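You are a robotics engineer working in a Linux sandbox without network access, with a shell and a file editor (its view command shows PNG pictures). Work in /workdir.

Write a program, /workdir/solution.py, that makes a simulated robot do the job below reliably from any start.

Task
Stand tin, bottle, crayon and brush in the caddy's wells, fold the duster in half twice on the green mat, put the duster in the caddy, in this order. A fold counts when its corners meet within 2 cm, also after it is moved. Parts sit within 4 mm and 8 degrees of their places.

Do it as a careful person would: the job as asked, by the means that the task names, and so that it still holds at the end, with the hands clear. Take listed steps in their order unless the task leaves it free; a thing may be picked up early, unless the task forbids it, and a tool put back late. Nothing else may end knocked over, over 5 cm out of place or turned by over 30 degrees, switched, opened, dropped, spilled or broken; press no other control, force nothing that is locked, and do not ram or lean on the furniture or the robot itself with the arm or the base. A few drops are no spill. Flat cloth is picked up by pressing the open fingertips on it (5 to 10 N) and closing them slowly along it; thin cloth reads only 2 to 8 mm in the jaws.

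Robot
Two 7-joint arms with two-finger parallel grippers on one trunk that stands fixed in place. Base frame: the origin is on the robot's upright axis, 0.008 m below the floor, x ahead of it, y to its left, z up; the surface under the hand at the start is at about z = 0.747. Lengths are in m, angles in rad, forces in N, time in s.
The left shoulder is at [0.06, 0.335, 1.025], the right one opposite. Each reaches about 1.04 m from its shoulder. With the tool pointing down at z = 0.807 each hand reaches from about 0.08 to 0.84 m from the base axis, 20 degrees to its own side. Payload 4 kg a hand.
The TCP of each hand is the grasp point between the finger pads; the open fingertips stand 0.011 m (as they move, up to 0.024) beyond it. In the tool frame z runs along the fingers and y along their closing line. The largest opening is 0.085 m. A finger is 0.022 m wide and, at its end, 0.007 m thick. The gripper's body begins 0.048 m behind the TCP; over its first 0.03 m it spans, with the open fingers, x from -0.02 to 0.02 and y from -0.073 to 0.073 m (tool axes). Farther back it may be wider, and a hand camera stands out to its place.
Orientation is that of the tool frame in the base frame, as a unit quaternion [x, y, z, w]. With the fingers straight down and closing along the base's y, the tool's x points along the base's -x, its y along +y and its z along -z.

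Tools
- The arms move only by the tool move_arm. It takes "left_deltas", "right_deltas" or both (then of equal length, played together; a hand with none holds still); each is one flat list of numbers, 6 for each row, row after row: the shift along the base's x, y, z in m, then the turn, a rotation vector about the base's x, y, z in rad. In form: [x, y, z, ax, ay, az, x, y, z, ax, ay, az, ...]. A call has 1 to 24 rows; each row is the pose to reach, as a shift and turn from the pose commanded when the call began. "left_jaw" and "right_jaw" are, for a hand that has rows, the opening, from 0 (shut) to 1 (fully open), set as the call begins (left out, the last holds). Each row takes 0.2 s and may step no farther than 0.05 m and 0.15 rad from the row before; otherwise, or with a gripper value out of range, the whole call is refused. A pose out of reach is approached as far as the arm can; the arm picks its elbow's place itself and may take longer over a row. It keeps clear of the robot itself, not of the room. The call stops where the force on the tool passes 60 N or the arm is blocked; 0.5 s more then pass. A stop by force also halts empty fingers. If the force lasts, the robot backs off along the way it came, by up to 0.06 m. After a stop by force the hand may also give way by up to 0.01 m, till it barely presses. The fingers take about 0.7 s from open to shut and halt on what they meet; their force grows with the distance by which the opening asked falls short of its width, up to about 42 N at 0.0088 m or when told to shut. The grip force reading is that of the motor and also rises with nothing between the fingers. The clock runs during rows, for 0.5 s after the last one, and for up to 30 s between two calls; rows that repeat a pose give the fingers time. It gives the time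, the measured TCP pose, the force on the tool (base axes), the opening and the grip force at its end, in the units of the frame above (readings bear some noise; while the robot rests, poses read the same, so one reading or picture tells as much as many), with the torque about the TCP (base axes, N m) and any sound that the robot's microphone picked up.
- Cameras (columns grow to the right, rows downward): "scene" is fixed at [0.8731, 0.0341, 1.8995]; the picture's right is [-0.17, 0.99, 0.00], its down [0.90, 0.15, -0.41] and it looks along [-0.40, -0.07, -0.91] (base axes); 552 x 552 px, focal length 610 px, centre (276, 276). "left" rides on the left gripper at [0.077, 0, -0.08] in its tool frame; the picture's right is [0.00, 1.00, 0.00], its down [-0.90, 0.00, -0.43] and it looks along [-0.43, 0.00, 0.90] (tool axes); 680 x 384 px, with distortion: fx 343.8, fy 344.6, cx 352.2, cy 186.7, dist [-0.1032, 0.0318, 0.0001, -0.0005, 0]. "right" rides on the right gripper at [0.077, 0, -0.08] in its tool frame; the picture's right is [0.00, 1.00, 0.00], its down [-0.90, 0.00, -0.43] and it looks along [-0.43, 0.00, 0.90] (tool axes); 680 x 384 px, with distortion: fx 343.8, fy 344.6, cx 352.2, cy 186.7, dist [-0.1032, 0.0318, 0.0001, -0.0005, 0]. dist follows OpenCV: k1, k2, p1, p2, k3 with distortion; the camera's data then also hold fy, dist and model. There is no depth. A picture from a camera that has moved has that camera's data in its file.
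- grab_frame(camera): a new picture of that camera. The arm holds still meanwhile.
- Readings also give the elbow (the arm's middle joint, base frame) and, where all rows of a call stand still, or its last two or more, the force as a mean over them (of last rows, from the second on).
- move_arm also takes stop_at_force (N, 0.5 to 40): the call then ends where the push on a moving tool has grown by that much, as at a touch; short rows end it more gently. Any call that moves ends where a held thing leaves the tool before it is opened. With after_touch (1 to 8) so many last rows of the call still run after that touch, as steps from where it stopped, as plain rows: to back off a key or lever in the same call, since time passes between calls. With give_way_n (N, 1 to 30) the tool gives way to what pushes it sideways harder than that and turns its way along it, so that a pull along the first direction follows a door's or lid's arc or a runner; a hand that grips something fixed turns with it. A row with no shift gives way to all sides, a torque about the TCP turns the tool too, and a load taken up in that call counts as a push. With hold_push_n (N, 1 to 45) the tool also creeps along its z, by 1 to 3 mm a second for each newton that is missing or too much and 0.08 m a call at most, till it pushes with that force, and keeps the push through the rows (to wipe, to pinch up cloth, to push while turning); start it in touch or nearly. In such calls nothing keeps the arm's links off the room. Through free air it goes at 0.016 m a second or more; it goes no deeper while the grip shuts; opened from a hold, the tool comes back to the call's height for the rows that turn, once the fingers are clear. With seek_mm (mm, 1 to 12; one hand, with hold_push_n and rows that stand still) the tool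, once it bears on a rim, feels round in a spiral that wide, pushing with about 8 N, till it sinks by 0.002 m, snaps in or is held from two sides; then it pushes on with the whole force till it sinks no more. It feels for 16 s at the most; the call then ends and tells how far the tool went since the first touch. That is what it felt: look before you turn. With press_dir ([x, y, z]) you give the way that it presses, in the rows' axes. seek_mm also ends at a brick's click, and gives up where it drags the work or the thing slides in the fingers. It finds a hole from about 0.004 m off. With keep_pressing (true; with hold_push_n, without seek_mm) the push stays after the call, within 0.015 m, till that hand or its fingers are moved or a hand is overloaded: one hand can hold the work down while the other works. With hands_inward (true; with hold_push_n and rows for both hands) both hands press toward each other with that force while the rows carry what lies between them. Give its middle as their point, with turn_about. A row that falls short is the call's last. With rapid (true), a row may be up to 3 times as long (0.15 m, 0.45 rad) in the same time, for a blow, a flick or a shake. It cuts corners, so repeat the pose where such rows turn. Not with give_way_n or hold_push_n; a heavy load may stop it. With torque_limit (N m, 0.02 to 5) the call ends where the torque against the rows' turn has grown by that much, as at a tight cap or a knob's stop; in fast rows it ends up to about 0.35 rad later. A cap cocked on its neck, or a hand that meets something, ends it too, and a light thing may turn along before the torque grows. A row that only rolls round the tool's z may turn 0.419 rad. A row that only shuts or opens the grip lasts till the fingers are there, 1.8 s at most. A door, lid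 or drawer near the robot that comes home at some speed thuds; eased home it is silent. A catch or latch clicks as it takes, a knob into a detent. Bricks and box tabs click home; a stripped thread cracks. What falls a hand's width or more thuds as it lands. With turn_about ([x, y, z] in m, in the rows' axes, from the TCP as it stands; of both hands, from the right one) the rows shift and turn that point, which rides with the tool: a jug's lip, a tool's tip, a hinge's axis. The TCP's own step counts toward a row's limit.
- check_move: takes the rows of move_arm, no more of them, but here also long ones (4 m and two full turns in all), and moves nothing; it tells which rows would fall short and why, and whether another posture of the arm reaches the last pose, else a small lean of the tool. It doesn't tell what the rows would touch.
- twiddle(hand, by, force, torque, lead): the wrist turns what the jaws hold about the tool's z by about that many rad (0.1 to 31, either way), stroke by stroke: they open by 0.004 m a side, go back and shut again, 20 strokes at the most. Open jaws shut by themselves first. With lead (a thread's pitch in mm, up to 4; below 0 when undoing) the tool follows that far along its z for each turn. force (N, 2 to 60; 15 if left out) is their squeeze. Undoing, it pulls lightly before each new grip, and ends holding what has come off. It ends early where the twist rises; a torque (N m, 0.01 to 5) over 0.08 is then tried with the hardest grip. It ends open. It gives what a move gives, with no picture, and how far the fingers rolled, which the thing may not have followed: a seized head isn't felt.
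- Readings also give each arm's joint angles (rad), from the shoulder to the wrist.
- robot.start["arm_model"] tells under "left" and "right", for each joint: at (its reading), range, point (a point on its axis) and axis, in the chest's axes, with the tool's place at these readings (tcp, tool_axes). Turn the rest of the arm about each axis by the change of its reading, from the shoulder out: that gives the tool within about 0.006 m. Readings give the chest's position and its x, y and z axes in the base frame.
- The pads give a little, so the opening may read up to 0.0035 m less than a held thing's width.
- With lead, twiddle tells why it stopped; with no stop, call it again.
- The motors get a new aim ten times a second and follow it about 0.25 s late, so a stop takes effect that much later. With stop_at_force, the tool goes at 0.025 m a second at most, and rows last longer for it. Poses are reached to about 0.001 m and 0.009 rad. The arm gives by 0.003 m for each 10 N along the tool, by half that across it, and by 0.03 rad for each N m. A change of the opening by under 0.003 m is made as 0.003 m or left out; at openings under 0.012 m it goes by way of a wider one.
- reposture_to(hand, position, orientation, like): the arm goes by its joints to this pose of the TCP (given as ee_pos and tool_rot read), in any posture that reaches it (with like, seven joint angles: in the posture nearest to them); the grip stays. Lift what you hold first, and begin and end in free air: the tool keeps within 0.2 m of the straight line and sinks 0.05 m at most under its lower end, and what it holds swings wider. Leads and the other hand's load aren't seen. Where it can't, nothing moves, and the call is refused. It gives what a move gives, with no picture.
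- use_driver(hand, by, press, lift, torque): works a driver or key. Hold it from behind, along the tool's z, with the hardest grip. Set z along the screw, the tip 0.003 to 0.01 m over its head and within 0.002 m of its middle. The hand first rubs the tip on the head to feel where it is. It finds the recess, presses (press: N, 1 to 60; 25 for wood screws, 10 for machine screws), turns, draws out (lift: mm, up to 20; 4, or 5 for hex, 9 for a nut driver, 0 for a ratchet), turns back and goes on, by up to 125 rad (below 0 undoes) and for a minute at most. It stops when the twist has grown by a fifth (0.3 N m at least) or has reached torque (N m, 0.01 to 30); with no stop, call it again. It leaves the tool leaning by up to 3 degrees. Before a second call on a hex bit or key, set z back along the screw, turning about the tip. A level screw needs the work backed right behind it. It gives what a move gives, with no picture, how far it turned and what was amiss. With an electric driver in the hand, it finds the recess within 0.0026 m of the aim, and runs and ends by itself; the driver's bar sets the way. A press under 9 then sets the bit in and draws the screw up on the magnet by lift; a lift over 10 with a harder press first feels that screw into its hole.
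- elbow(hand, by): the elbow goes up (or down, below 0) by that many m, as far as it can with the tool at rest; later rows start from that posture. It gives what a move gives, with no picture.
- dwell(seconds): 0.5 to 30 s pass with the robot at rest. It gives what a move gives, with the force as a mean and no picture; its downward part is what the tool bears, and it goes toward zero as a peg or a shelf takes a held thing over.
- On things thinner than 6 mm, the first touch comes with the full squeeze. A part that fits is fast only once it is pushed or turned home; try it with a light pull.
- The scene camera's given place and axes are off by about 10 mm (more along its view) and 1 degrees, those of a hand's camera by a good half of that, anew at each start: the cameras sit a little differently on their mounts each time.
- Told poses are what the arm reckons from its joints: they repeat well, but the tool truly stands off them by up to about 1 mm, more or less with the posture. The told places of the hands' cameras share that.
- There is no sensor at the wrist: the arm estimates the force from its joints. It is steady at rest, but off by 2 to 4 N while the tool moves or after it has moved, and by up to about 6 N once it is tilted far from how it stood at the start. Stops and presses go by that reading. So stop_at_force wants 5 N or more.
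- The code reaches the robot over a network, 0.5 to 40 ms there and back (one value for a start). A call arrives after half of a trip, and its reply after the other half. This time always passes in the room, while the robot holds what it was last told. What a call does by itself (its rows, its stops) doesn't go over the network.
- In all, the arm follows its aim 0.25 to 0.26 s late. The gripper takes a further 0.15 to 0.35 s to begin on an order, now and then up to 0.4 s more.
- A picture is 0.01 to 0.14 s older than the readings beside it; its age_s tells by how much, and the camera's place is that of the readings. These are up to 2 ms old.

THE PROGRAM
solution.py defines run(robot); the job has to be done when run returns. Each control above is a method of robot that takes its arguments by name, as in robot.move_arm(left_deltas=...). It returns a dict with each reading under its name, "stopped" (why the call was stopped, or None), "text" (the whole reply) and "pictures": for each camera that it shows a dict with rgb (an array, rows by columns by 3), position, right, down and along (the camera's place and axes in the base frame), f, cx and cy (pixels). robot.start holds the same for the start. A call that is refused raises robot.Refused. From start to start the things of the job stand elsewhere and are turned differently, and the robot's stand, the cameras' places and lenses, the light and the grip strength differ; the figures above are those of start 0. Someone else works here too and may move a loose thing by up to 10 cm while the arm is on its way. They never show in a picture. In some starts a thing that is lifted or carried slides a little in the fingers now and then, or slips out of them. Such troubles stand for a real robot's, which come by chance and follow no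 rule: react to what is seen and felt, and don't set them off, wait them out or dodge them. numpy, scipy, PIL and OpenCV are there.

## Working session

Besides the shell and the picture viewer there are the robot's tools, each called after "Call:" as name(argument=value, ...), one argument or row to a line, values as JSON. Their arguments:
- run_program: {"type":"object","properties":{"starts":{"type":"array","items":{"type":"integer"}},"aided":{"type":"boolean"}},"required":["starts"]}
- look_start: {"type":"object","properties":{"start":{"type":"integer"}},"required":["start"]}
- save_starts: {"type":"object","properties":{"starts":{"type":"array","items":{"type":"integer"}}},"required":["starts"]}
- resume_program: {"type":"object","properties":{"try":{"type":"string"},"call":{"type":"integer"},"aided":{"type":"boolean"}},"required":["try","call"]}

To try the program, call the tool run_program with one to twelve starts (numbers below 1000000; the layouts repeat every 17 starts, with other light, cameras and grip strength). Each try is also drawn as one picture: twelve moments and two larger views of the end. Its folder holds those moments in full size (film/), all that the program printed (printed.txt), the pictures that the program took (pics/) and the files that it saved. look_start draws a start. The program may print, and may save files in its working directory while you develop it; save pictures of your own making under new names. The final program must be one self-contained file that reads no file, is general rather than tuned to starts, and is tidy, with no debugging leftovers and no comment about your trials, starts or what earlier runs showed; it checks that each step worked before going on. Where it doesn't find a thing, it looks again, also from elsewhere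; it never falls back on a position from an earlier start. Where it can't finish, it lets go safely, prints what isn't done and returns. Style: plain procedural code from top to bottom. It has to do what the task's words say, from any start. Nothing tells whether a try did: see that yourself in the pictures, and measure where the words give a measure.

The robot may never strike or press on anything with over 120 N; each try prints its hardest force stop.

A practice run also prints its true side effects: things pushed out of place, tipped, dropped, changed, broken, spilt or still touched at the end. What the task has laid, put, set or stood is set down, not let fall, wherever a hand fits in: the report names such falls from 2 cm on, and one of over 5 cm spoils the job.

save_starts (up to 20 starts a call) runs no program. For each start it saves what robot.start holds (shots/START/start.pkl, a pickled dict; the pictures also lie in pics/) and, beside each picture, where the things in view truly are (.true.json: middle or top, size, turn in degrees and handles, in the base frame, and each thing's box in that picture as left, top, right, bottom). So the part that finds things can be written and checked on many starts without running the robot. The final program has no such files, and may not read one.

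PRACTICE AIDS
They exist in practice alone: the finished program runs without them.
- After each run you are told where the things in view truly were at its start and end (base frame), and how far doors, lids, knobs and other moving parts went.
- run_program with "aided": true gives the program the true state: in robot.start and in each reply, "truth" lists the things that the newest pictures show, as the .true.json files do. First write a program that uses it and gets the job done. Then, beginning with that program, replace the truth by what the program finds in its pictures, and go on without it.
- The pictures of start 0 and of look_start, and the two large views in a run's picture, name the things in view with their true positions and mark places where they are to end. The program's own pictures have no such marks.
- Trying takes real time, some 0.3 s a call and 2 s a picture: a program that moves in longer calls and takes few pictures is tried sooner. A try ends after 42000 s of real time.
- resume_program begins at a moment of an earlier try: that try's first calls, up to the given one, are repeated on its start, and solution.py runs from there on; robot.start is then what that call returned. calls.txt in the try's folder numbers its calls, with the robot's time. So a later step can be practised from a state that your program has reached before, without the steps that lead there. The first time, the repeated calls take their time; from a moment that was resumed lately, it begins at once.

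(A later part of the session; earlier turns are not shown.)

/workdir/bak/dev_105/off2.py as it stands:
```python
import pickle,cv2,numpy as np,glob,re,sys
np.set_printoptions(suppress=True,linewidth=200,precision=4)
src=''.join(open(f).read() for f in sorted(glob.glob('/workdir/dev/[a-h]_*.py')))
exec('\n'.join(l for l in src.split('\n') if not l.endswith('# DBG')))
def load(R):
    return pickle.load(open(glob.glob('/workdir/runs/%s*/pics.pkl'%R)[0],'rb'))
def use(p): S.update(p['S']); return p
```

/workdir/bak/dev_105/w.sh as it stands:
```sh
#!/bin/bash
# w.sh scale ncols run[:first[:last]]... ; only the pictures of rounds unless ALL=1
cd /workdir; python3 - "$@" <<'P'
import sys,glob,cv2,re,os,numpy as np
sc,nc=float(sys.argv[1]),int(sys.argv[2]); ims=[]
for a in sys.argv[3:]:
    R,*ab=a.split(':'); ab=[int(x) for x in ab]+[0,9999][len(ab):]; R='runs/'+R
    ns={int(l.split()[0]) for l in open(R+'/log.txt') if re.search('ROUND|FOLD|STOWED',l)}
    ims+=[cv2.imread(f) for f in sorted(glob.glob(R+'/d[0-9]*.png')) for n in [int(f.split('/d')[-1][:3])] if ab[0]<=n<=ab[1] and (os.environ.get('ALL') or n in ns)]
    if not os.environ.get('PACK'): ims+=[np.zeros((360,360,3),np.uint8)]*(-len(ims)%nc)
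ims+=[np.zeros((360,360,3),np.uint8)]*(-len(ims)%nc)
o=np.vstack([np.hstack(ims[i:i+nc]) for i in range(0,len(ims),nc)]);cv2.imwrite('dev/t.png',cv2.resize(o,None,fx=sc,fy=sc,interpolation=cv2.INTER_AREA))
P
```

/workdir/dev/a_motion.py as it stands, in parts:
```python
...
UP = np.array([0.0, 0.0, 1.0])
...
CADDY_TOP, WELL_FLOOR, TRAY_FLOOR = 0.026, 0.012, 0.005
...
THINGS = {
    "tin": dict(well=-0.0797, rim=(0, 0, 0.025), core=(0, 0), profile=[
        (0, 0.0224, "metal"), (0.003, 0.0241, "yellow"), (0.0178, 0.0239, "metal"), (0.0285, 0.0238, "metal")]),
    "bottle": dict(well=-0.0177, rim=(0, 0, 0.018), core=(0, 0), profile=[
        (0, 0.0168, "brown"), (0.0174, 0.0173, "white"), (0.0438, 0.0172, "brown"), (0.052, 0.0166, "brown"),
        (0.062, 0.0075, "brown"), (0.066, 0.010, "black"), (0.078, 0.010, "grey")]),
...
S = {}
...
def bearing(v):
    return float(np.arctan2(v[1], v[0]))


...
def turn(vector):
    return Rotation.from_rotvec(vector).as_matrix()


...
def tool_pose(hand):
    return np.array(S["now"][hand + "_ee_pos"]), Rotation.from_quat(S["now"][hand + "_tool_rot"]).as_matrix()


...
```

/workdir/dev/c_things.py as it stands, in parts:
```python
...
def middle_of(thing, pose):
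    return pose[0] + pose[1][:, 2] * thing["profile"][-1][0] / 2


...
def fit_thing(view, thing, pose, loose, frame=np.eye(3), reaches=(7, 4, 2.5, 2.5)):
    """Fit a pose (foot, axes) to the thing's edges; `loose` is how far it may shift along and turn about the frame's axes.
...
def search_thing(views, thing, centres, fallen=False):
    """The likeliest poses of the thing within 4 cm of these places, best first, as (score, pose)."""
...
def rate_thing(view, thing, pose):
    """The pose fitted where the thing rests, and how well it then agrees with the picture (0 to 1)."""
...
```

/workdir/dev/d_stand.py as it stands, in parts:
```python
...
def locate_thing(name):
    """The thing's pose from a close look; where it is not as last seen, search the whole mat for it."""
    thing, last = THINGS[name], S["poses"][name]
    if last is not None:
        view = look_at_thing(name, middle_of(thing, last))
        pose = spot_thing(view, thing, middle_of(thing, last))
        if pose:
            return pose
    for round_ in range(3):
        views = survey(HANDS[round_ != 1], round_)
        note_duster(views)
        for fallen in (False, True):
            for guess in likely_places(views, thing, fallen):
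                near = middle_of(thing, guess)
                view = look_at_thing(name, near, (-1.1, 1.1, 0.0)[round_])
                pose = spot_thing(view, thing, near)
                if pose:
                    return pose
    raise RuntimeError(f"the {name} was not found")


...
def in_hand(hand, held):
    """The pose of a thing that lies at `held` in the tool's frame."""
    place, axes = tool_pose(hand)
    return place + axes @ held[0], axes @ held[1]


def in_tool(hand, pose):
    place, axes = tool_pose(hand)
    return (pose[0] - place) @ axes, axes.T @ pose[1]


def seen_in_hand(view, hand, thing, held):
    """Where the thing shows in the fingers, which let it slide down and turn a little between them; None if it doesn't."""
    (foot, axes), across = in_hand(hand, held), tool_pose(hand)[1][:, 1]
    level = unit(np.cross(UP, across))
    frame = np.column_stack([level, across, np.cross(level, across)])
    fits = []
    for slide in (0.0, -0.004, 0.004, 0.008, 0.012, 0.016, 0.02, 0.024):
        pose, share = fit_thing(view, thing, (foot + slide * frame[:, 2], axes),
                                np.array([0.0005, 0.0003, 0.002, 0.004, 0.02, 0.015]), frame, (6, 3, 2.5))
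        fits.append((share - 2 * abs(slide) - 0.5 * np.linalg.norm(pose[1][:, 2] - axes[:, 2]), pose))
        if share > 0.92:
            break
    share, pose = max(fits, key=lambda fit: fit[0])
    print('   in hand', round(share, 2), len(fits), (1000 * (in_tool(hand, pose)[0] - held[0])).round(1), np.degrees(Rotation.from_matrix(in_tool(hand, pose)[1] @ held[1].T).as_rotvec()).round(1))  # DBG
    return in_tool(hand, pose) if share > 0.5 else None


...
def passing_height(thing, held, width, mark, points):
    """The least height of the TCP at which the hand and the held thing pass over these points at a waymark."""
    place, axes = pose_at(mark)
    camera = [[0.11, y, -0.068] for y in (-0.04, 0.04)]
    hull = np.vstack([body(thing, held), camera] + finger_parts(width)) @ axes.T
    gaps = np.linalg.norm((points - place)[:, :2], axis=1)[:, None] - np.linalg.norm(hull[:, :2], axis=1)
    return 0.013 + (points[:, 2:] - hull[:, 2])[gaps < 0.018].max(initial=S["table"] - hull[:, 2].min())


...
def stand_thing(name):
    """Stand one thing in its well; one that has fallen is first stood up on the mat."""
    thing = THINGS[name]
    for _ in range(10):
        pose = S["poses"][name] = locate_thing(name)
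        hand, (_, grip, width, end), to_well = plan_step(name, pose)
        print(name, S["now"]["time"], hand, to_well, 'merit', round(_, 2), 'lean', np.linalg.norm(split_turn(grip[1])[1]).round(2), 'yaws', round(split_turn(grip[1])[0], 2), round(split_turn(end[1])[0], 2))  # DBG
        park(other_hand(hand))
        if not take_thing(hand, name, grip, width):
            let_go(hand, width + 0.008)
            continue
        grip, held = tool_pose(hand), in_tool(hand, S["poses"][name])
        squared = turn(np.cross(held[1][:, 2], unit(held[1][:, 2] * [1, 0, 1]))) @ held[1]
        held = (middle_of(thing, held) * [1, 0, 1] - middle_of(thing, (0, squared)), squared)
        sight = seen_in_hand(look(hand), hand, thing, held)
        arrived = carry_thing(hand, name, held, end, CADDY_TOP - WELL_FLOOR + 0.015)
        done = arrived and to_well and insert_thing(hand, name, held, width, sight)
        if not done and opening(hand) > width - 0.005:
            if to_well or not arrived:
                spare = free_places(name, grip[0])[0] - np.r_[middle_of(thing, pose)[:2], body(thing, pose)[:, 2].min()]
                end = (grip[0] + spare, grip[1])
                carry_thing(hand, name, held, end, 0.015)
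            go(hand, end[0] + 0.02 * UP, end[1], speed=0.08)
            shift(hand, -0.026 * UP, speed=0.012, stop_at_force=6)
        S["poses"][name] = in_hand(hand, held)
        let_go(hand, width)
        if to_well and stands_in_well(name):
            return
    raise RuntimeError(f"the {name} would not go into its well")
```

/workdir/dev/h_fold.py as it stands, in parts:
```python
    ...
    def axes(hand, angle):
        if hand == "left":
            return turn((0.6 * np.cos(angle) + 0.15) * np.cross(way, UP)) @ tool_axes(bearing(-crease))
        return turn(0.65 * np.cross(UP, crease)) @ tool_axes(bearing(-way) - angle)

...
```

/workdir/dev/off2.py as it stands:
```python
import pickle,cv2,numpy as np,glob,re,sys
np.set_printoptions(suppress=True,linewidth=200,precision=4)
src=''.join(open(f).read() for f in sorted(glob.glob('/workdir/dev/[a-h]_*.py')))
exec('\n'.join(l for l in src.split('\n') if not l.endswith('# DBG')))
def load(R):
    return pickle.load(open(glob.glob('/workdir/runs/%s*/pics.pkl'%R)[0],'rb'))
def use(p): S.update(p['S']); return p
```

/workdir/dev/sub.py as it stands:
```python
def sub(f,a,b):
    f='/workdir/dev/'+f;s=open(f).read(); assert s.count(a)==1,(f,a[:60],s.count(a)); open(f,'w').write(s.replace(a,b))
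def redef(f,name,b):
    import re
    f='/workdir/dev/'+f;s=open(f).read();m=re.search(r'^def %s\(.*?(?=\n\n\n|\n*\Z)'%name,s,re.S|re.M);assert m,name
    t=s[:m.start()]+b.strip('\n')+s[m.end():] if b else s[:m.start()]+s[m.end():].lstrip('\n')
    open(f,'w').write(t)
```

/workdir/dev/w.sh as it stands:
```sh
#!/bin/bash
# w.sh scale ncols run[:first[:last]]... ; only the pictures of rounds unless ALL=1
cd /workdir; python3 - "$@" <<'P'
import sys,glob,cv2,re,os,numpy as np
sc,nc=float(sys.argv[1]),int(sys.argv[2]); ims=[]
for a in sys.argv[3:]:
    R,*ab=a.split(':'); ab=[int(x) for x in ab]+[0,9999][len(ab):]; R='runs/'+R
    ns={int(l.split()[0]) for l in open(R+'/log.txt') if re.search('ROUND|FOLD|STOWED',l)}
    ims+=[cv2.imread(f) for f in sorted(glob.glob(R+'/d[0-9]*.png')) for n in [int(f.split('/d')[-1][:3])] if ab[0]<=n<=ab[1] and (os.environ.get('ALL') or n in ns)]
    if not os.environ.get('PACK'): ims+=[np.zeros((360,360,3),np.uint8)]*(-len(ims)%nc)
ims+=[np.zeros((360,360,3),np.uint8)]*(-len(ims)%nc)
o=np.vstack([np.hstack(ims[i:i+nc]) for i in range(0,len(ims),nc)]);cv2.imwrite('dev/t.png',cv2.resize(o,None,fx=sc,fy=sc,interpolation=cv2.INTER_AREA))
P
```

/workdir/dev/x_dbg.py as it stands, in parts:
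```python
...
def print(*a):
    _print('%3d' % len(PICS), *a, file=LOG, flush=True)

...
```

```bash
cd /workdir && python3 - <<'E'
import pickle,cv2,numpy as np
P=pickle.load(open('runs/110_start138/pics.pkl','rb'))
ims=[]
for k in (22,23,24,25,26,27):
    v=P[k-1]; print(k,v['tag'],v['t'],[(t['name'],t.get('centre'),t.get('tilt'),t.get('yaw')) for t in v['truth'] if t['name'] in('oil bottle','caddy')])
    a=v['rgb'].copy(); cv2.putText(a,str(k),(5,20),0,.7,(255,0,0),2); ims.append(a)
o=np.vstack([np.hstack(ims[i:i+2]) for i in range(0,6,2)]); cv2.imwrite('dev/t.png',o[...,::-1])
E
```

```text
22 stand_thing<run<<module> 111.8 [('caddy', [0.625, -0.274, 0.752], 0, -80.0), ('oil bottle', [0.617, -0.023, 0.779], 0, 168.0), ('caddy', None, None, 100.0)]
23 insert_thing<stand_thing<run 116.3 [('caddy', [0.631, -0.275, 0.752], 0, -82.0), ('oil bottle', [0.733, -0.235, 0.81], 26, 93.0), ('caddy', None, None, 98.0)]
24 insert_thing<stand_thing<run 122.5 [('caddy', [0.631, -0.274, 0.752], 0, -82.0), ('oil bottle', [0.742, -0.241, 0.815], 31, 93.0), ('caddy', None, None, 98.0)]
25 look_from<check_caddy<<genexpr> 145.1 [('caddy', [0.623, -0.268, 0.752], 0, -79.0), ('oil bottle', [0.75, -0.244, 0.783], 75, 64.0), ('caddy', None, None, 101.0)]
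26 look_from<locate_caddy<check_caddy 147.6 [('caddy', [0.623, -0.268, 0.752], 0, -79.0), ('oil bottle', [0.75, -0.244, 0.783], 75, 64.0), ('caddy', None, None, 101.0)]
27 look_from<check_caddy<<genexpr> 150.3 [('caddy', [0.623, -0.268, 0.752], 0, -79.0), ('oil bottle', [0.75, -0.244, 0.783], 75, 64.0), ('caddy', None, None, 101.0)]
```

View /workdir/dev/t.png

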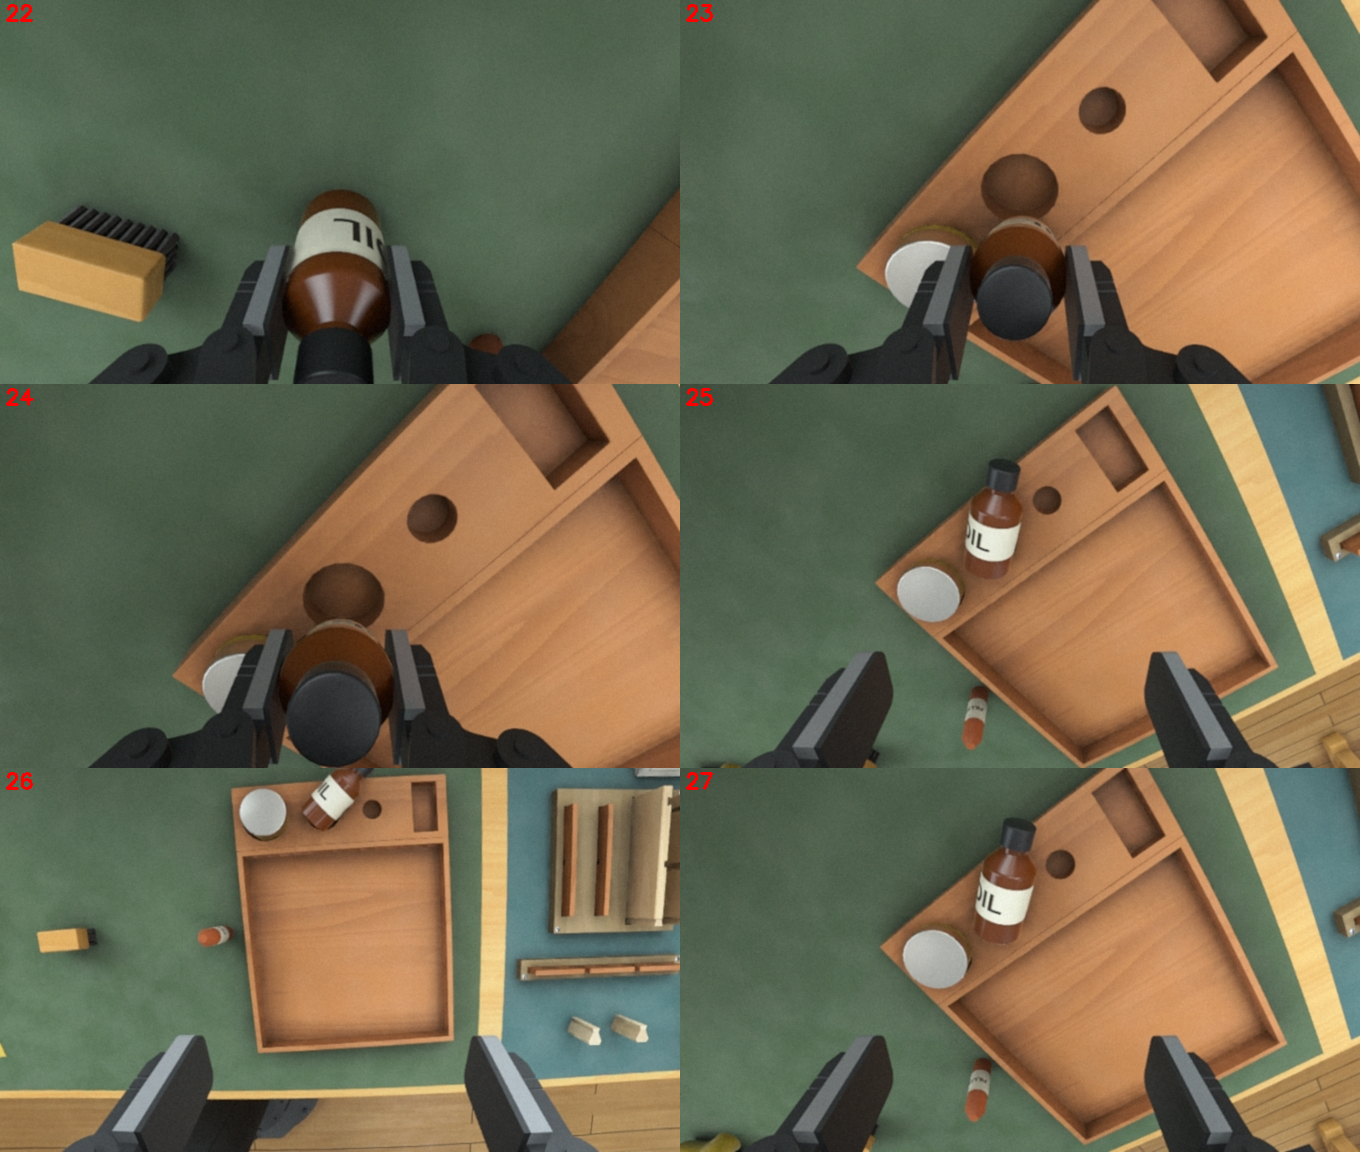

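```bash
cd /workdir && python3 - <<'E'
import glob,re,numpy as np
sl=[];n=0;low=[]
for f in sorted(glob.glob('runs/*/log.txt')):
    L=open(f).read().split('\n'); name=None
    for i,l in enumerate(L):
        m=re.match(r' *\d+ (tin|bottle|crayon|brush) \d',l)
        if m: name=m.group(1)
        m=re.search(r'in hand (\S+) (\d) \[(.*?)\] \[(.*?)\]',l)
        if m and 'caddy' in L[i-1] and 'in hand' in L[i-2]:
            n+=1; d=np.array(m.group(3).split(),float); r=np.array(m.group(4).split(),float)
            he=re.search(r'held err \[(.*?)\] tilt (\S+) (\S+)',L[i+1])
            if np.linalg.norm(d)>2.5 or float(m.group(1))<0.6 or np.abs(r).max()>3: print(f[5:-8],name,m.group(1),d,r,he and he.groups(), L[i-2].split()[3])
print(n)
E
```

```text
009_start11 tin 0.97 [-0.2 -0.3  3.3] [0.  0.4 0. ] ('-0.6  0.2  5.2', '0.7', '1') 0.99
009_start12 brush 0.93 [ 4.8 -0.4 -2.3] [ 0.1  8.2 -0.1] ('2.6 0.7 2.2', '8.3', '0') 0.93
009_start14 bottle 0.84 [-0.8  0.1  2.9] [ 0.  2. -0.] ('-3.3 -2.1 -6. ', '1.6', '0') 0.87
010_start2 crayon 0.94 [-0.5 -0.2  2.6] [-0.   0.7  0. ] ('-0.6  1.6 -1.3', '0.2', '0') 0.97
011_start11 bottle 0.92 [-2.2 -0.2  1.6] [ 0.  -1.2  0.2] (' 1.4  1.1 -1.3', '1.5', '2') 0.95
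011_start11 crayon 0.93 [-3.6 -1.2  1.1] [ 0.  -2.3  0.6] (' 1.3  2.8 11. ', '2.6', '1') 0.95
011_start11 brush 0.91 [ 4.1 -0.2  0.1] [0.  3.2 0.4] ('3.8 1.4 6.4', '3.2', '3') 1.0
011_start9 brush 1.0 [-0.2  0.1  6.5] [ 0.   0.9 -0.4] (' 0.1 -0.1  0.3', '1.2', '1') 0.96
025_start9 tin 0.92 [-2.6 -0.5  1.7] [-0. -4. -0.] None 0.93
030_start3 tin 0.74 [-5.8 -0.3 -0.3] [ -0.3 -14.9  -0.5] None 0.98
031_start14 brush 0.93 [-1.7 -0.   2.4] [-0.   0.6  0.1] ('-0.9 -0.1 -2.9', '2.5', '0') 0.98
031_start2 brush 0.96 [ 0.4 -0.1 10.8] [-0.   0.9  0.7] (' 0.1 -0.2 -0.8', '0.9', '1') 0.96
051_start111 tin 0.87 [ 2.1 -0.1  0.6] [ 0.2  5.1 -0. ] None 0.94
105_start122 crayon 0.87 [-4.7 -0.3  7.2] [-0.  -0.4 -0. ] ('-0.2  0.   0.4', '0.6', '0') 0.87
105_start126 brush 0.97 [-0.1 -0.1  3.7] [ 0.  -0.2  0.7] ('-0.1 -1.3 -0.3', '1.9', '0') 0.95
105_start133 brush 0.92 [-1.4 -0.   3. ] [-0.   0.7  0.2] ('-0.2  0.2 -2.2', '2.4', '0') 0.98
110_start138 bottle 0.18 [ 0.4 -0.8 25.6] [-0.1  0.6  0. ] (' 2.2 -2.4 12.7', '0.3', '26') 0.92
110_start141 tin 0.87 [-0.5 -0.1  2.9] [-0.1 -0.7 -0. ] ('-0.4 -0.1 -0.5', '0.6', '1') 0.92
110_start143 brush 0.94 [ 0.1 -0.2 11.4] [ 0.  -0.1 -0.5] ('-0.1 -0.3 -0.4', '1.5', '1') 0.94
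269
```

```bash
cd /workdir && cat > /tmp/p.py <<'E'
import sys; sys.path.insert(0,'/workdir/dev')
from sub import *
sub('d_stand.py','''    fits = []
    for slide in (0.0, -0.004, 0.004, 0.008, 0.012, 0.016, 0.02, 0.024):
        pose, share = fit_thing(view, thing, (foot + slide * frame[:, 2], axes),
                                np.array([0.0005, 0.0003, 0.002, 0.004, 0.02, 0.015]), frame, (6, 3, 2.5))
        fits.append((share - 2 * abs(slide) - 0.5 * np.linalg.norm(pose[1][:, 2] - axes[:, 2]), pose))
        if share > 0.92:
            break
''','''    pivot, fits = tool_pose(hand)[0], []
    for swing in (0.0, -0.15, 0.15, -0.3, 0.3, -0.45, 0.45, -0.6, 0.6):
        for slide in (0.0, -0.004, 0.004, 0.008, 0.012, 0.016, 0.02, 0.024):
            guess = pivot + turn(swing * across) @ (foot + slide * frame[:, 2] - pivot), turn(swing * across) @ axes
            pose, share = fit_thing(view, thing, guess, np.array([0.0005 + abs(swing) / 200, 0.0003, 0.002, 0.004, 0.02 + abs(swing) / 10, 0.015]),
                                    frame, (6, 3, 2.5))
            fits.append((share - 2 * abs(slide) - 0.2 * abs(swing) - 0.5 * np.linalg.norm(pose[1][:, 2] - guess[1][:, 2]), pose))
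            if share > 0.92 + abs(swing):
                break
        if max(fit[0] for fit in fits[:8]) > 0.7:
            break
''')
sub('d_stand.py','return 0.013 + (points','return 0.021 + (points')
sub('d_stand.py','CADDY_TOP - WELL_FLOOR + 0.015)','CADDY_TOP - WELL_FLOOR + 0.021)')
E
cat dev/sub.py; python3 /tmp/p.py; cat > /tmp/t.py <<'E'
exec(open('/workdir/dev/off2.py').read())
import time
P=load('110_start138')
v=use(P[21]); th=THINGS['bottle']
def now(v,w=0.0328):
    ax=np.column_stack([v['right'],v['down'],v['along']])@np.array([[0,1,0],[-.9022,0,-.4313],[-.4313,0,.9022]])
    S['now']={'right_ee_pos':v['position']-ax@[0.077,0,-0.08],'right_tool_rot':Rotation.from_matrix(ax).as_quat(),'right_gripper_width':w}
now(v); held=in_tool('right',S['poses']['bottle']); print(held[0])
for k in (22,23):
    v=use(P[k]); now(v); t=time.time()
    s=seen_in_hand(v,'right',th,held)
    if s: p=in_hand('right',s); print(middle_of(th,p),np.degrees(np.arccos(p[1][2,2])),time.time()-t)
    print([(t['centre'],t['tilt']) for t in v['truth'] if t['name']=='oil bottle'])
v=use(P[28])
for sc,pose in search_thing([v],th,[np.array([.745,-.24,.76])],True)[:4]:
    print(sc,middle_of(th,pose),bearing(pose[1][:,2]),rate_thing(v,th,pose)[0])
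    for sl in (-.25,.25):
        R=turn(sl*np.cross(pose[1][:,2],UP)); m=middle_of(th,pose)
        r,p=rate_thing(v,th,(m+R@(pose[0]-m),R@pose[1])); print('    ',sl,r,middle_of(th,p),np.degrees(np.arccos(p[1][2,2])))
E
python3 /tmp/t.py
```

```text
def sub(f,a,b):
    f='/workdir/dev/'+f;s=open(f).read(); assert s.count(a)==1,(f,a[:60],s.count(a)); open(f,'w').write(s.replace(a,b))
def redef(f,name,b):
    import re
    f='/workdir/dev/'+f;s=open(f).read();m=re.search(r'^def %s\(.*?(?=\n\n\n|\n*\Z)'%name,s,re.S|re.M);assert m,name
    t=s[:m.start()]+b.strip('\n')+s[m.end():] if b else s[:m.start()]+s[m.end():].lstrip('\n')
    open(f,'w').write(t)
[-0.0003 -0.0018  0.0518]
[ 0.7303 -0.233   0.8057] 24.51306507111191 2.0849170684814453
[([0.733, -0.235, 0.81], 26)]
[ 0.7406 -0.239   0.812 ] 28.821050520177817 2.06270432472229
[([0.742, -0.241, 0.815], 31)]
0.22833847 [ 0.746  -0.2425  0.7825] -0.6283185307179588 0.06507136916152667
     -0.25 0.038675801520216 [ 0.7489 -0.2435  0.7825] 104.32394487827057
     0.25 0.34965915753759647 [ 0.7496 -0.2439  0.7825] 75.6760551217294
0.07948937 [ 0.753  -0.2355  0.7825] -0.942477796076938 0.010497283143029352
     -0.25 0.0024045367752849166 [ 0.7523 -0.2367  0.7825] 104.32394487827057
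     0.25 0.010397038090141534 [ 0.7539 -0.2397  0.7825] 75.67605512172942
0.056410335 [ 0.739  -0.232   0.7825] 2.199114857512855 0.005844924357709622
     -0.25 0.021449714436827423 [ 0.7382 -0.2349  0.7825] 104.32394487827057
     0.25 0.002160022546154635 [ 0.738  -0.2329  0.7825] 75.6760551217294
0.052138895 [ 0.732  -0.2285  0.7825] 2.5132741228718345 0.009257526932015427
     -0.25 0.00929725044963556 [ 0.7318 -0.2287  0.7825] 104.32394487827058
     0.25 0.017571735781924242 [ 0.7334 -0.2298  0.7825] 75.6760551217294
```

```bash
cd /workdir && cat > /tmp/p.py <<'E'
import sys; sys.path.insert(0,'/workdir/dev')
from sub import *
redef('c_things.py','spot_thing','''
def propped(thing, pose, slope):
    """A lying pose with the thing's top raised by this angle, as where it rests on a rim."""
    middle, spin = middle_of(thing, pose), turn(slope * np.cross(pose[1][:, 2], UP))
    return middle + spin @ (pose[0] - middle), spin @ pose[1]


def spot_thing(view, thing, near):
    """The pose of the thing where it stands, lies or leans near this place in a close picture, or None."""
    fits = [(0.2, None)]
    for fallen in (False, True):
        if max(fit[0] for fit in fits) < 0.6:
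            poses = [pose for _, pose in search_thing([view], thing, [near], fallen)[:4]]
            fits += [rate_thing(view, thing, pose) for pose in poses]
    if max(fit[0] for fit in fits) <= 0.2:
        fits += [rate_thing(view, thing, propped(thing, pose, slope)) for pose in poses[:2] for slope in (-0.38, -0.25, -0.13, 0.13, 0.25, 0.38)]
    print('   spot', np.round([f[0] for f in fits[1:]], 2), (max(fits, key=lambda fit: fit[0])[1] or [np.zeros(1)])[0].round(3))  # DBG
    return max(fits, key=lambda fit: fit[0])[1]
''')
sub('d_stand.py','''            if share > 0.92 + abs(swing):
                break
        if max(fit[0] for fit in fits[:8]) > 0.7:
''','''            if share > 0.92:
                break
        if not swing and max(fit[0] for fit in fits) > 0.7:
''')
E
python3 /tmp/p.py; python3 /tmp/t.py | head -5; for s in 137 139 140 142 145 147; do echo == $s; sed -n '/FLAT/,$p' runs/110_start$s/log.txt | grep -vE "duster area|  corner |seated|reposture" | cut -c1-200; done
```

```text
[-0.0003 -0.0018  0.0518]
[ 0.7303 -0.233   0.8057] 24.51306507111191 1.7340381145477295
[([0.733, -0.235, 0.81], 26)]
[ 0.7406 -0.239   0.812 ] 28.821050520177817 1.7285888195037842
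[([0.742, -0.241, 0.815], 31)]
== 137
103 FLAT 734.0
103    pinched 34 {'left': ([0.586, 0.278], 0.002), 'right': ([0.575, 0.035], 0.0015)}
104 FOLD1 [0.161 0.331] area 0.497 gaps [317, 309, 9, 24, 326, 300] z [-0.  2.  5.  3.]
106    crease [[10, -3, 0], [-307, 18, 2], [-315, 17, 5], [-6, 16, 3]] [0.0851, 0.0279]
109    traced [17 12] [[6, -3, 0], [-308, 13, 10], [-313, 13, 19], [-10, 17, 3]] [0.0851, 0.002]
110    closed [[5, -3, 0], [-308, 9, 11], [-315, 8, 19], [-12, 16, 3]] [0.002, 0.002]
112    aim [0.6845054  0.05145837 0.74516365] [[4, 0, 0], [-44, -2, 48], [-40, -3, 56], [-14, 18, 3]] [0.002, 0.002]
113    down [[23, 1, 0], [-3, 14, 18], [0, 13, 26], [8, 22, 4]] [0.0024, 0.002]
114    right off [[24, -21, 0], [-3, 13, 15], [0, 12, 23], [13, 2, 4]] [0.002, 0.0161]
115    away [[26, -21, 0], [5, 18, 6], [21, 12, 3], [15, 1, 1]] [0.0141, 0.0851]
118 FOLD2 [0.177 0.156] area 0.248 gaps [44, 12, 18, 24, 32, 20] z [-0.  6.  3.  1.] [[9, -24, 0], [-11, 16, 6], [5, 9, 3], [-2, -1, 1]]
118 REDO 849.3 [0.0851, 0.0851]
119   peek [0.0851, 0.0851] gaps [44, 12, 18, 24, 32, 20] z [-0.  6.  3.  1.]
119 Stopped: the duster would not stay folded
119 Not done: fold the duster twice and put it in the caddy
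== 139
 53 FLAT 344.8
 53    pinched 34 {'left': ([0.585, 0.253], 0.002), 'right': ([0.549, 0.013], 0.0016)}
 54 FOLD1 [0.161 0.323] area 0.489 gaps [311, 312, 9, 18, 318, 305] z [1. 3. 1. 1.]
 56    crease [[0, 1, 1], [-310, 9, 3], [-317, 2, 1], [-5, -20, 1]] [0.0852, 0.0276]
 59    traced [13 18] [[-5, 1, 1], [-311, 2, 13], [-315, 3, 16], [-8, -19, 1]] [0.0852, 0.002]
 60    closed [[-8, 1, 1], [-311, 1, 16], [-315, 1, 19], [-10, -18, 1]] [0.002, 0.002]
 62    aim [0.66289224 0.02669493 0.74536365] [[-10, 2, 1], [-39, -5, 48], [-37, -6, 54], [-11, -17, 1]] [0.002, 0.002]
 63    down [[0, 1, 1], [-12, -4, 16], [-10, -4, 22], [-2, -18, 1]] [0.002, 0.002]
 64    right off [[1, -3, 1], [-12, -4, 16], [-11, -4, 22], [-1, -22, 1]] [0.002, 0.016]
 65    away [[1, -3, 1], [-2, -2, 2], [0, -1, 5], [-1, -22, 1]] [0.014, 0.0848]
 68 FOLD2 [0.162 0.158] area 0.248 gaps [4, 20, 3, 19, 4, 19] z [1. 2. 5. 1.] [[2, 4, 1], [-2, 5, 2], [0, 6, 5], [0, -15, 1]]
 69    nipped [[-1, -1, 1], [-5, 0, 2], [-5, 0, 4], [-2, -19, 1]] [0.0032, 0.0848]
 70    raised [[-33, -23, 1], [-38, -23, 2], [-38, -22, 3], [-33, -41, 1]] [0.0028, 0.0848]
 72    under [[-34, -19, 1], [-39, -19, 2], [-39, -19, 3], [-34, -37, 1]] [0.0032, 0.0848]
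 73 on pad [26 10]
 74    traced [[-34, -19, 1], [-39, -19, 2], [-39, -19, 4], [-34, -37, 1]] [0.0028, 0.0848]
 76    lifted 0.00 [[-26, -27, 1], [-32, -26, 3], [-35, -23, 3], [-28, -44, 1]] [0.0852, 0.0028]
 76 LAID 0.0028
 78 STOWED [0.155 0.168] area 0.247 gaps [12, 24, 4, 14, 15, 20] z [6. 7. 8. 6.] 0.099 off [18  6  1] turn 5
 78    own [[5, 5, 6], [-7, 0, 7], [-10, 2, 8], [12, -7, 6]]
== 140
 83 FLAT 563.6
 83    pinched 34 {'left': ([0.615, 0.281], 0.002), 'right': ([0.6, 0.04], 0.002)}
 84 FOLD1 [0.162 0.331] area 0.501 gaps [30, 4, 305, 318, 322, 302] z [0. 2. 0. 0.]
 86    crease [[-167, -145, 0], [-155, -118, 3], [-321, 138, 0], [-320, 135, 0]] [0.0852, 0.028]
 89    traced [40 44] [[-180, -151, 0], [-169, -128, 4], [-316, 143, 0], [-315, 138, 0]] [0.0852, 0.0016]
 90    closed [[-180, -151, 0], [-169, -129, 4], [-311, 143, 0], [-310, 137, 0]] [0.002, 0.0016]
 92    aim [0.66589091 0.10822119 0.73986365] [[-149, -180, 0], [-134, -161, 0], [-147, 8, 2], [-153, -29, 1]] [0.002, 0.0016]
 93    down [[-149, -180, 0], [-135, -160, 0], [-144, 20, 0], [-154, -23, 3]] [0.002, 0.0016]
 94    right off [[-149, -180, 0], [-136, -160, 0], [-144, 20, 0], [-154, -24, 3]] [0.002, 0.0156]
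 94   !short [0.479 0.057 0.875] 659.1 right [0.4791, 0.0563, 0.8559] F [-0.8, 0.8, 0.2] w 0.0156 gf 0.0 q [1.4, 0.7, 0.7, 2.0, -3.0, -0.1, 0.7] ['right hand out of reach, approached as far as the arm
 95    away [[-149, -180, 0], [-136, -160, 0], [-142, 20, 0], [-153, -23, 3]] [0.014, 0.0852]
 98 FOLD2 [0.237 0.142] area 0.255 gaps [24, 45, 180, 157, 200, 137] z [0. 0. 0. 2.] [[24, -91, 0], [31, -68, 0], [-28, 102, 0], [-26, 57, 2]]
 98 REDO 684.6 [0.0852, 0.0852]
 99   peek [0.0852, 0.0852] gaps [24, 45, 180, 157, 200, 137] z [0. 0. 0. 2.]
 99 Stopped: the duster would not stay folded
 99 Not done: fold the duster twice and put it in the caddy
== 142
 68 FLAT 434.4
 68    pinched 34 {'left': ([0.692, 0.239], 0.002), 'right': ([0.63, 0.003], 0.002)}
 69 FOLD1 [0.162 0.322] area 0.497 gaps [311, 314, 2, 5, 313, 313] z [1. 1. 1. 1.]
 71    crease [[-310, 3, 1], [1, 1, 1], [3, 0, 1], [-312, -2, 1]] [0.0848, 0.028]
 74    traced [16 16] [[-308, 1, 17], [-1, 0, 1], [1, -1, 1], [-308, -3, 17]] [0.0848, 0.002]
 75    closed [[-308, -2, 19], [-5, 0, 1], [-4, -1, 1], [-309, -8, 20]] [0.002, 0.002]
 77    aim [0.7134416  0.00041099 0.73316365] [[-40, -4, 56], [-7, 2, 1], [-5, 0, 1], [-39, -11, 58]] [0.002, 0.002]
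 78    down [[-8, -3, 24], [5, 3, 1], [7, 1, 1], [-7, -11, 26]] [0.002, 0.002]
 79    right off [[-8, -3, 24], [6, 1, 1], [8, 0, 1], [-7, -11, 25]] [0.002, 0.016]
 80    away [[6, 0, 5], [6, 1, 1], [8, 0, 1], [4, -5, 8]] [0.014, 0.0853]
 83 FOLD2 [0.161 0.16 ] area 0.253 gaps [4, 9, 2, 6, 4, 9] z [5. 1. 1. 8.] [[0, 1, 5], [0, 2, 1], [2, 1, 1], [-2, -4, 8]]
 84    nipped [[-2, -5, 5], [-1, -2, 1], [0, -3, 1], [-6, -9, 8]] [0.0032, 0.0853]
 85    raised [[-28, -49, 5], [-24, -43, 1], [-23, -43, 1], [-32, -54, 8]] [0.0015, 0.0853]
 87    under [[-30, -45, 5], [-25, -38, 1], [-23, -40, 1], [-35, -49, 8]] [0.0015, 0.0853]
 88 on pad [ 7 28]
 89    traced [[-30, -45, 5], [-25, -38, 1], [-23, -40, 1], [-35, -49, 8]] [0.0015, 0.0853]
 91    lifted 0.00 [[-23, -51, 5], [-18, -46, 2], [-16, -45, 1], [-28, -55, 8]] [0.0853, 0.0028]
 91 LAID 0.0024
 93 STOWED [0.157 0.162] area 0.249 gaps [10, 18, 2, 8, 10, 18] z [10.  6.  6. 13.] 0.098 off [11 11  1] turn 2
 93    own [[0, -3, 10], [0, 7, 6], [2, 6, 6], [-2, -10, 13]]
== 145
 62 FLAT 369.7
 62    pinched 34 {'left': ([0.612, 0.259], 0.0021), 'right': ([0.608, 0.012], 0.0021)}
 63 FOLD1 [0.162 0.323] area 0.498 gaps [315, 316, 9, 19, 317, 315] z [1. 4. 0. 1.]
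 65    crease [[-319, 7, 1], [-4, 0, 4], [-3, -6, 0], [-319, -13, 1]] [0.0851, 0.0279]
 68    traced [21 14] [[-317, 2, 21], [-9, -3, 5], [-7, -9, 0], [-316, 0, 18]] [0.0851, 0.0021]
 69    closed [[-319, -6, 24], [-13, -1, 5], [-11, -9, 0], [-318, -9, 21]] [0.0021, 0.0021]
 71    aim [0.67700472 0.06623206 0.73996365] [[-42, -10, 60], [-17, 0, 4], [-14, -8, 0], [-42, -13, 59]] [0.0021, 0.0021]
 72    down [[-19, -11, 29], [-5, -4, 1], [-4, -9, 0], [-20, -13, 28]] [0.0021, 0.0021]
 73    right off [[-19, -11, 29], [-5, -4, 1], [-4, -9, 0], [-20, -14, 28]] [0.0021, 0.016]
 74    away [[-2, -7, 3], [-6, -1, 1], [-4, -9, 0], [-7, -7, 4]] [0.0141, 0.0851]
 77 FOLD2 [0.163 0.16 ] area 0.252 gaps [6, 5, 8, 4, 4, 6] z [3. 1. 0. 4.] [[2, 0, 3], [-1, 5, 1], [1, -3, 0], [-2, -1, 4]]
 78    nipped [[-10, -5, 2], [-13, -2, 1], [-10, -10, 0], [-15, -2, 3]] [0.0032, 0.0851]
 79    raised [[-46, -21, 3], [-48, -18, 1], [-45, -25, 0], [-50, -18, 3]] [0.0032, 0.0851]
 81    under [[-46, -18, 3], [-48, -16, 1], [-45, -23, 0], [-51, -15, 3]] [0.0032, 0.0851]
 82 on pad 0
 83    traced [[-45, -19, 3], [-48, -16, 1], [-45, -23, 0], [-51, -16, 3]] [0.0032, 0.0851]
 85    lifted 0.00 [[-40, -22, 3], [-43, -20, 1], [-40, -27, 0], [-47, -19, 3]] [0.0851, 0.0032]
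 85 LAID 0.0032
 87 STOWED [0.157 0.163] area 0.248 gaps [4, 10, 2, 6, 4, 10] z [7. 7. 5. 8.] 0.095 off [16 -3  1] turn 5
 87    own [[-1, 0, 7], [3, 2, 7], [4, 0, 5], [-6, -2, 8]]
== 147
 59 FLAT 380.1
 59    pinched 34 {'left': ([0.611, 0.279], 0.0016), 'right': ([0.6, 0.033], 0.0016)}
 60 FOLD1 [0.165 0.329] area 0.515 gaps [7, 9, 311, 309, 317, 304] z [ 6.  2. -0.  3.]
 62    crease [[-6, 0, 6], [-12, -2, 2], [-323, -3, 0], [-316, 2, 3]] [0.0851, 0.0275]
 65    traced [17 18] [[-9, -1, 6], [-15, -4, 2], [-320, -2, 17], [-316, -2, 14]] [0.0851, 0.0019]
 66    closed [[-11, -2, 6], [-16, -4, 2], [-319, -6, 19], [-315, -5, 15]] [0.0019, 0.0019]
 68    aim [0.68053671 0.06054248 0.74206365] [[-12, -1, 6], [-18, -3, 2], [-41, -7, 55], [-44, -5, 48]] [0.0019, 0.0019]
 69    down [[-5, -2, 5], [-11, -4, 1], [-15, -9, 23], [-17, -7, 16]] [0.0019, 0.0019]
 70    right off [[-5, -2, 5], [-11, -4, 1], [-15, -9, 22], [-17, -7, 16]] [0.0019, 0.016]
 71    away [[-5, -2, 3], [-11, -4, 1], [-6, -3, 4], [-7, -6, 3]] [0.0141, 0.0848]
 74 FOLD2 [0.164 0.161] area 0.257 gaps [6, 3, 6, 4, 1, 4] z [3. 1. 4. 3.] [[2, 2, 3], [-4, 0, 1], [2, 1, 4], [0, -2, 3]]
 75    nipped [[-10, 1, 2], [-16, -2, 1], [-12, 1, 4], [-12, -3, 3]] [0.0038, 0.0848]
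 76    raised [[-52, -20, 2], [-58, -23, 1], [-54, -20, 4], [-54, -24, 3]] [0.0035, 0.0848]
 78    under [[-53, -18, 2], [-58, -21, 1], [-55, -18, 4], [-54, -22, 3]] [0.0038, 0.0848]
 79 on pad [12 13]
 80    traced [[-53, -18, 2], [-58, -21, 1], [-55, -18, 4], [-54, -22, 3]] [0.0038, 0.0848]
 82    lifted 0.00 [[-46, -25, 2], [-52, -27, 1], [-49, -21, 4], [-47, -27, 3]] [0.0851, 0.0029]
 82 LAID 0.0029
 84 STOWED [0.153 0.161] area 0.238 gaps [8, 2, 4, 7, 7, 2] z [8. 6. 9. 8.] 0.099 off [23  2  1] turn 3
 84    own [[3, 5, 8], [0, -3, 6], [-2, 0, 9], [-1, -2, 8]]
```

```bash
cd /workdir && PACK=1 dev/w.sh 0.85 6 110_start137:101 110_start140:81 110_start139:50 110_start142:66 110_start145:59 110_start147:55
```

```text
(no output)
```

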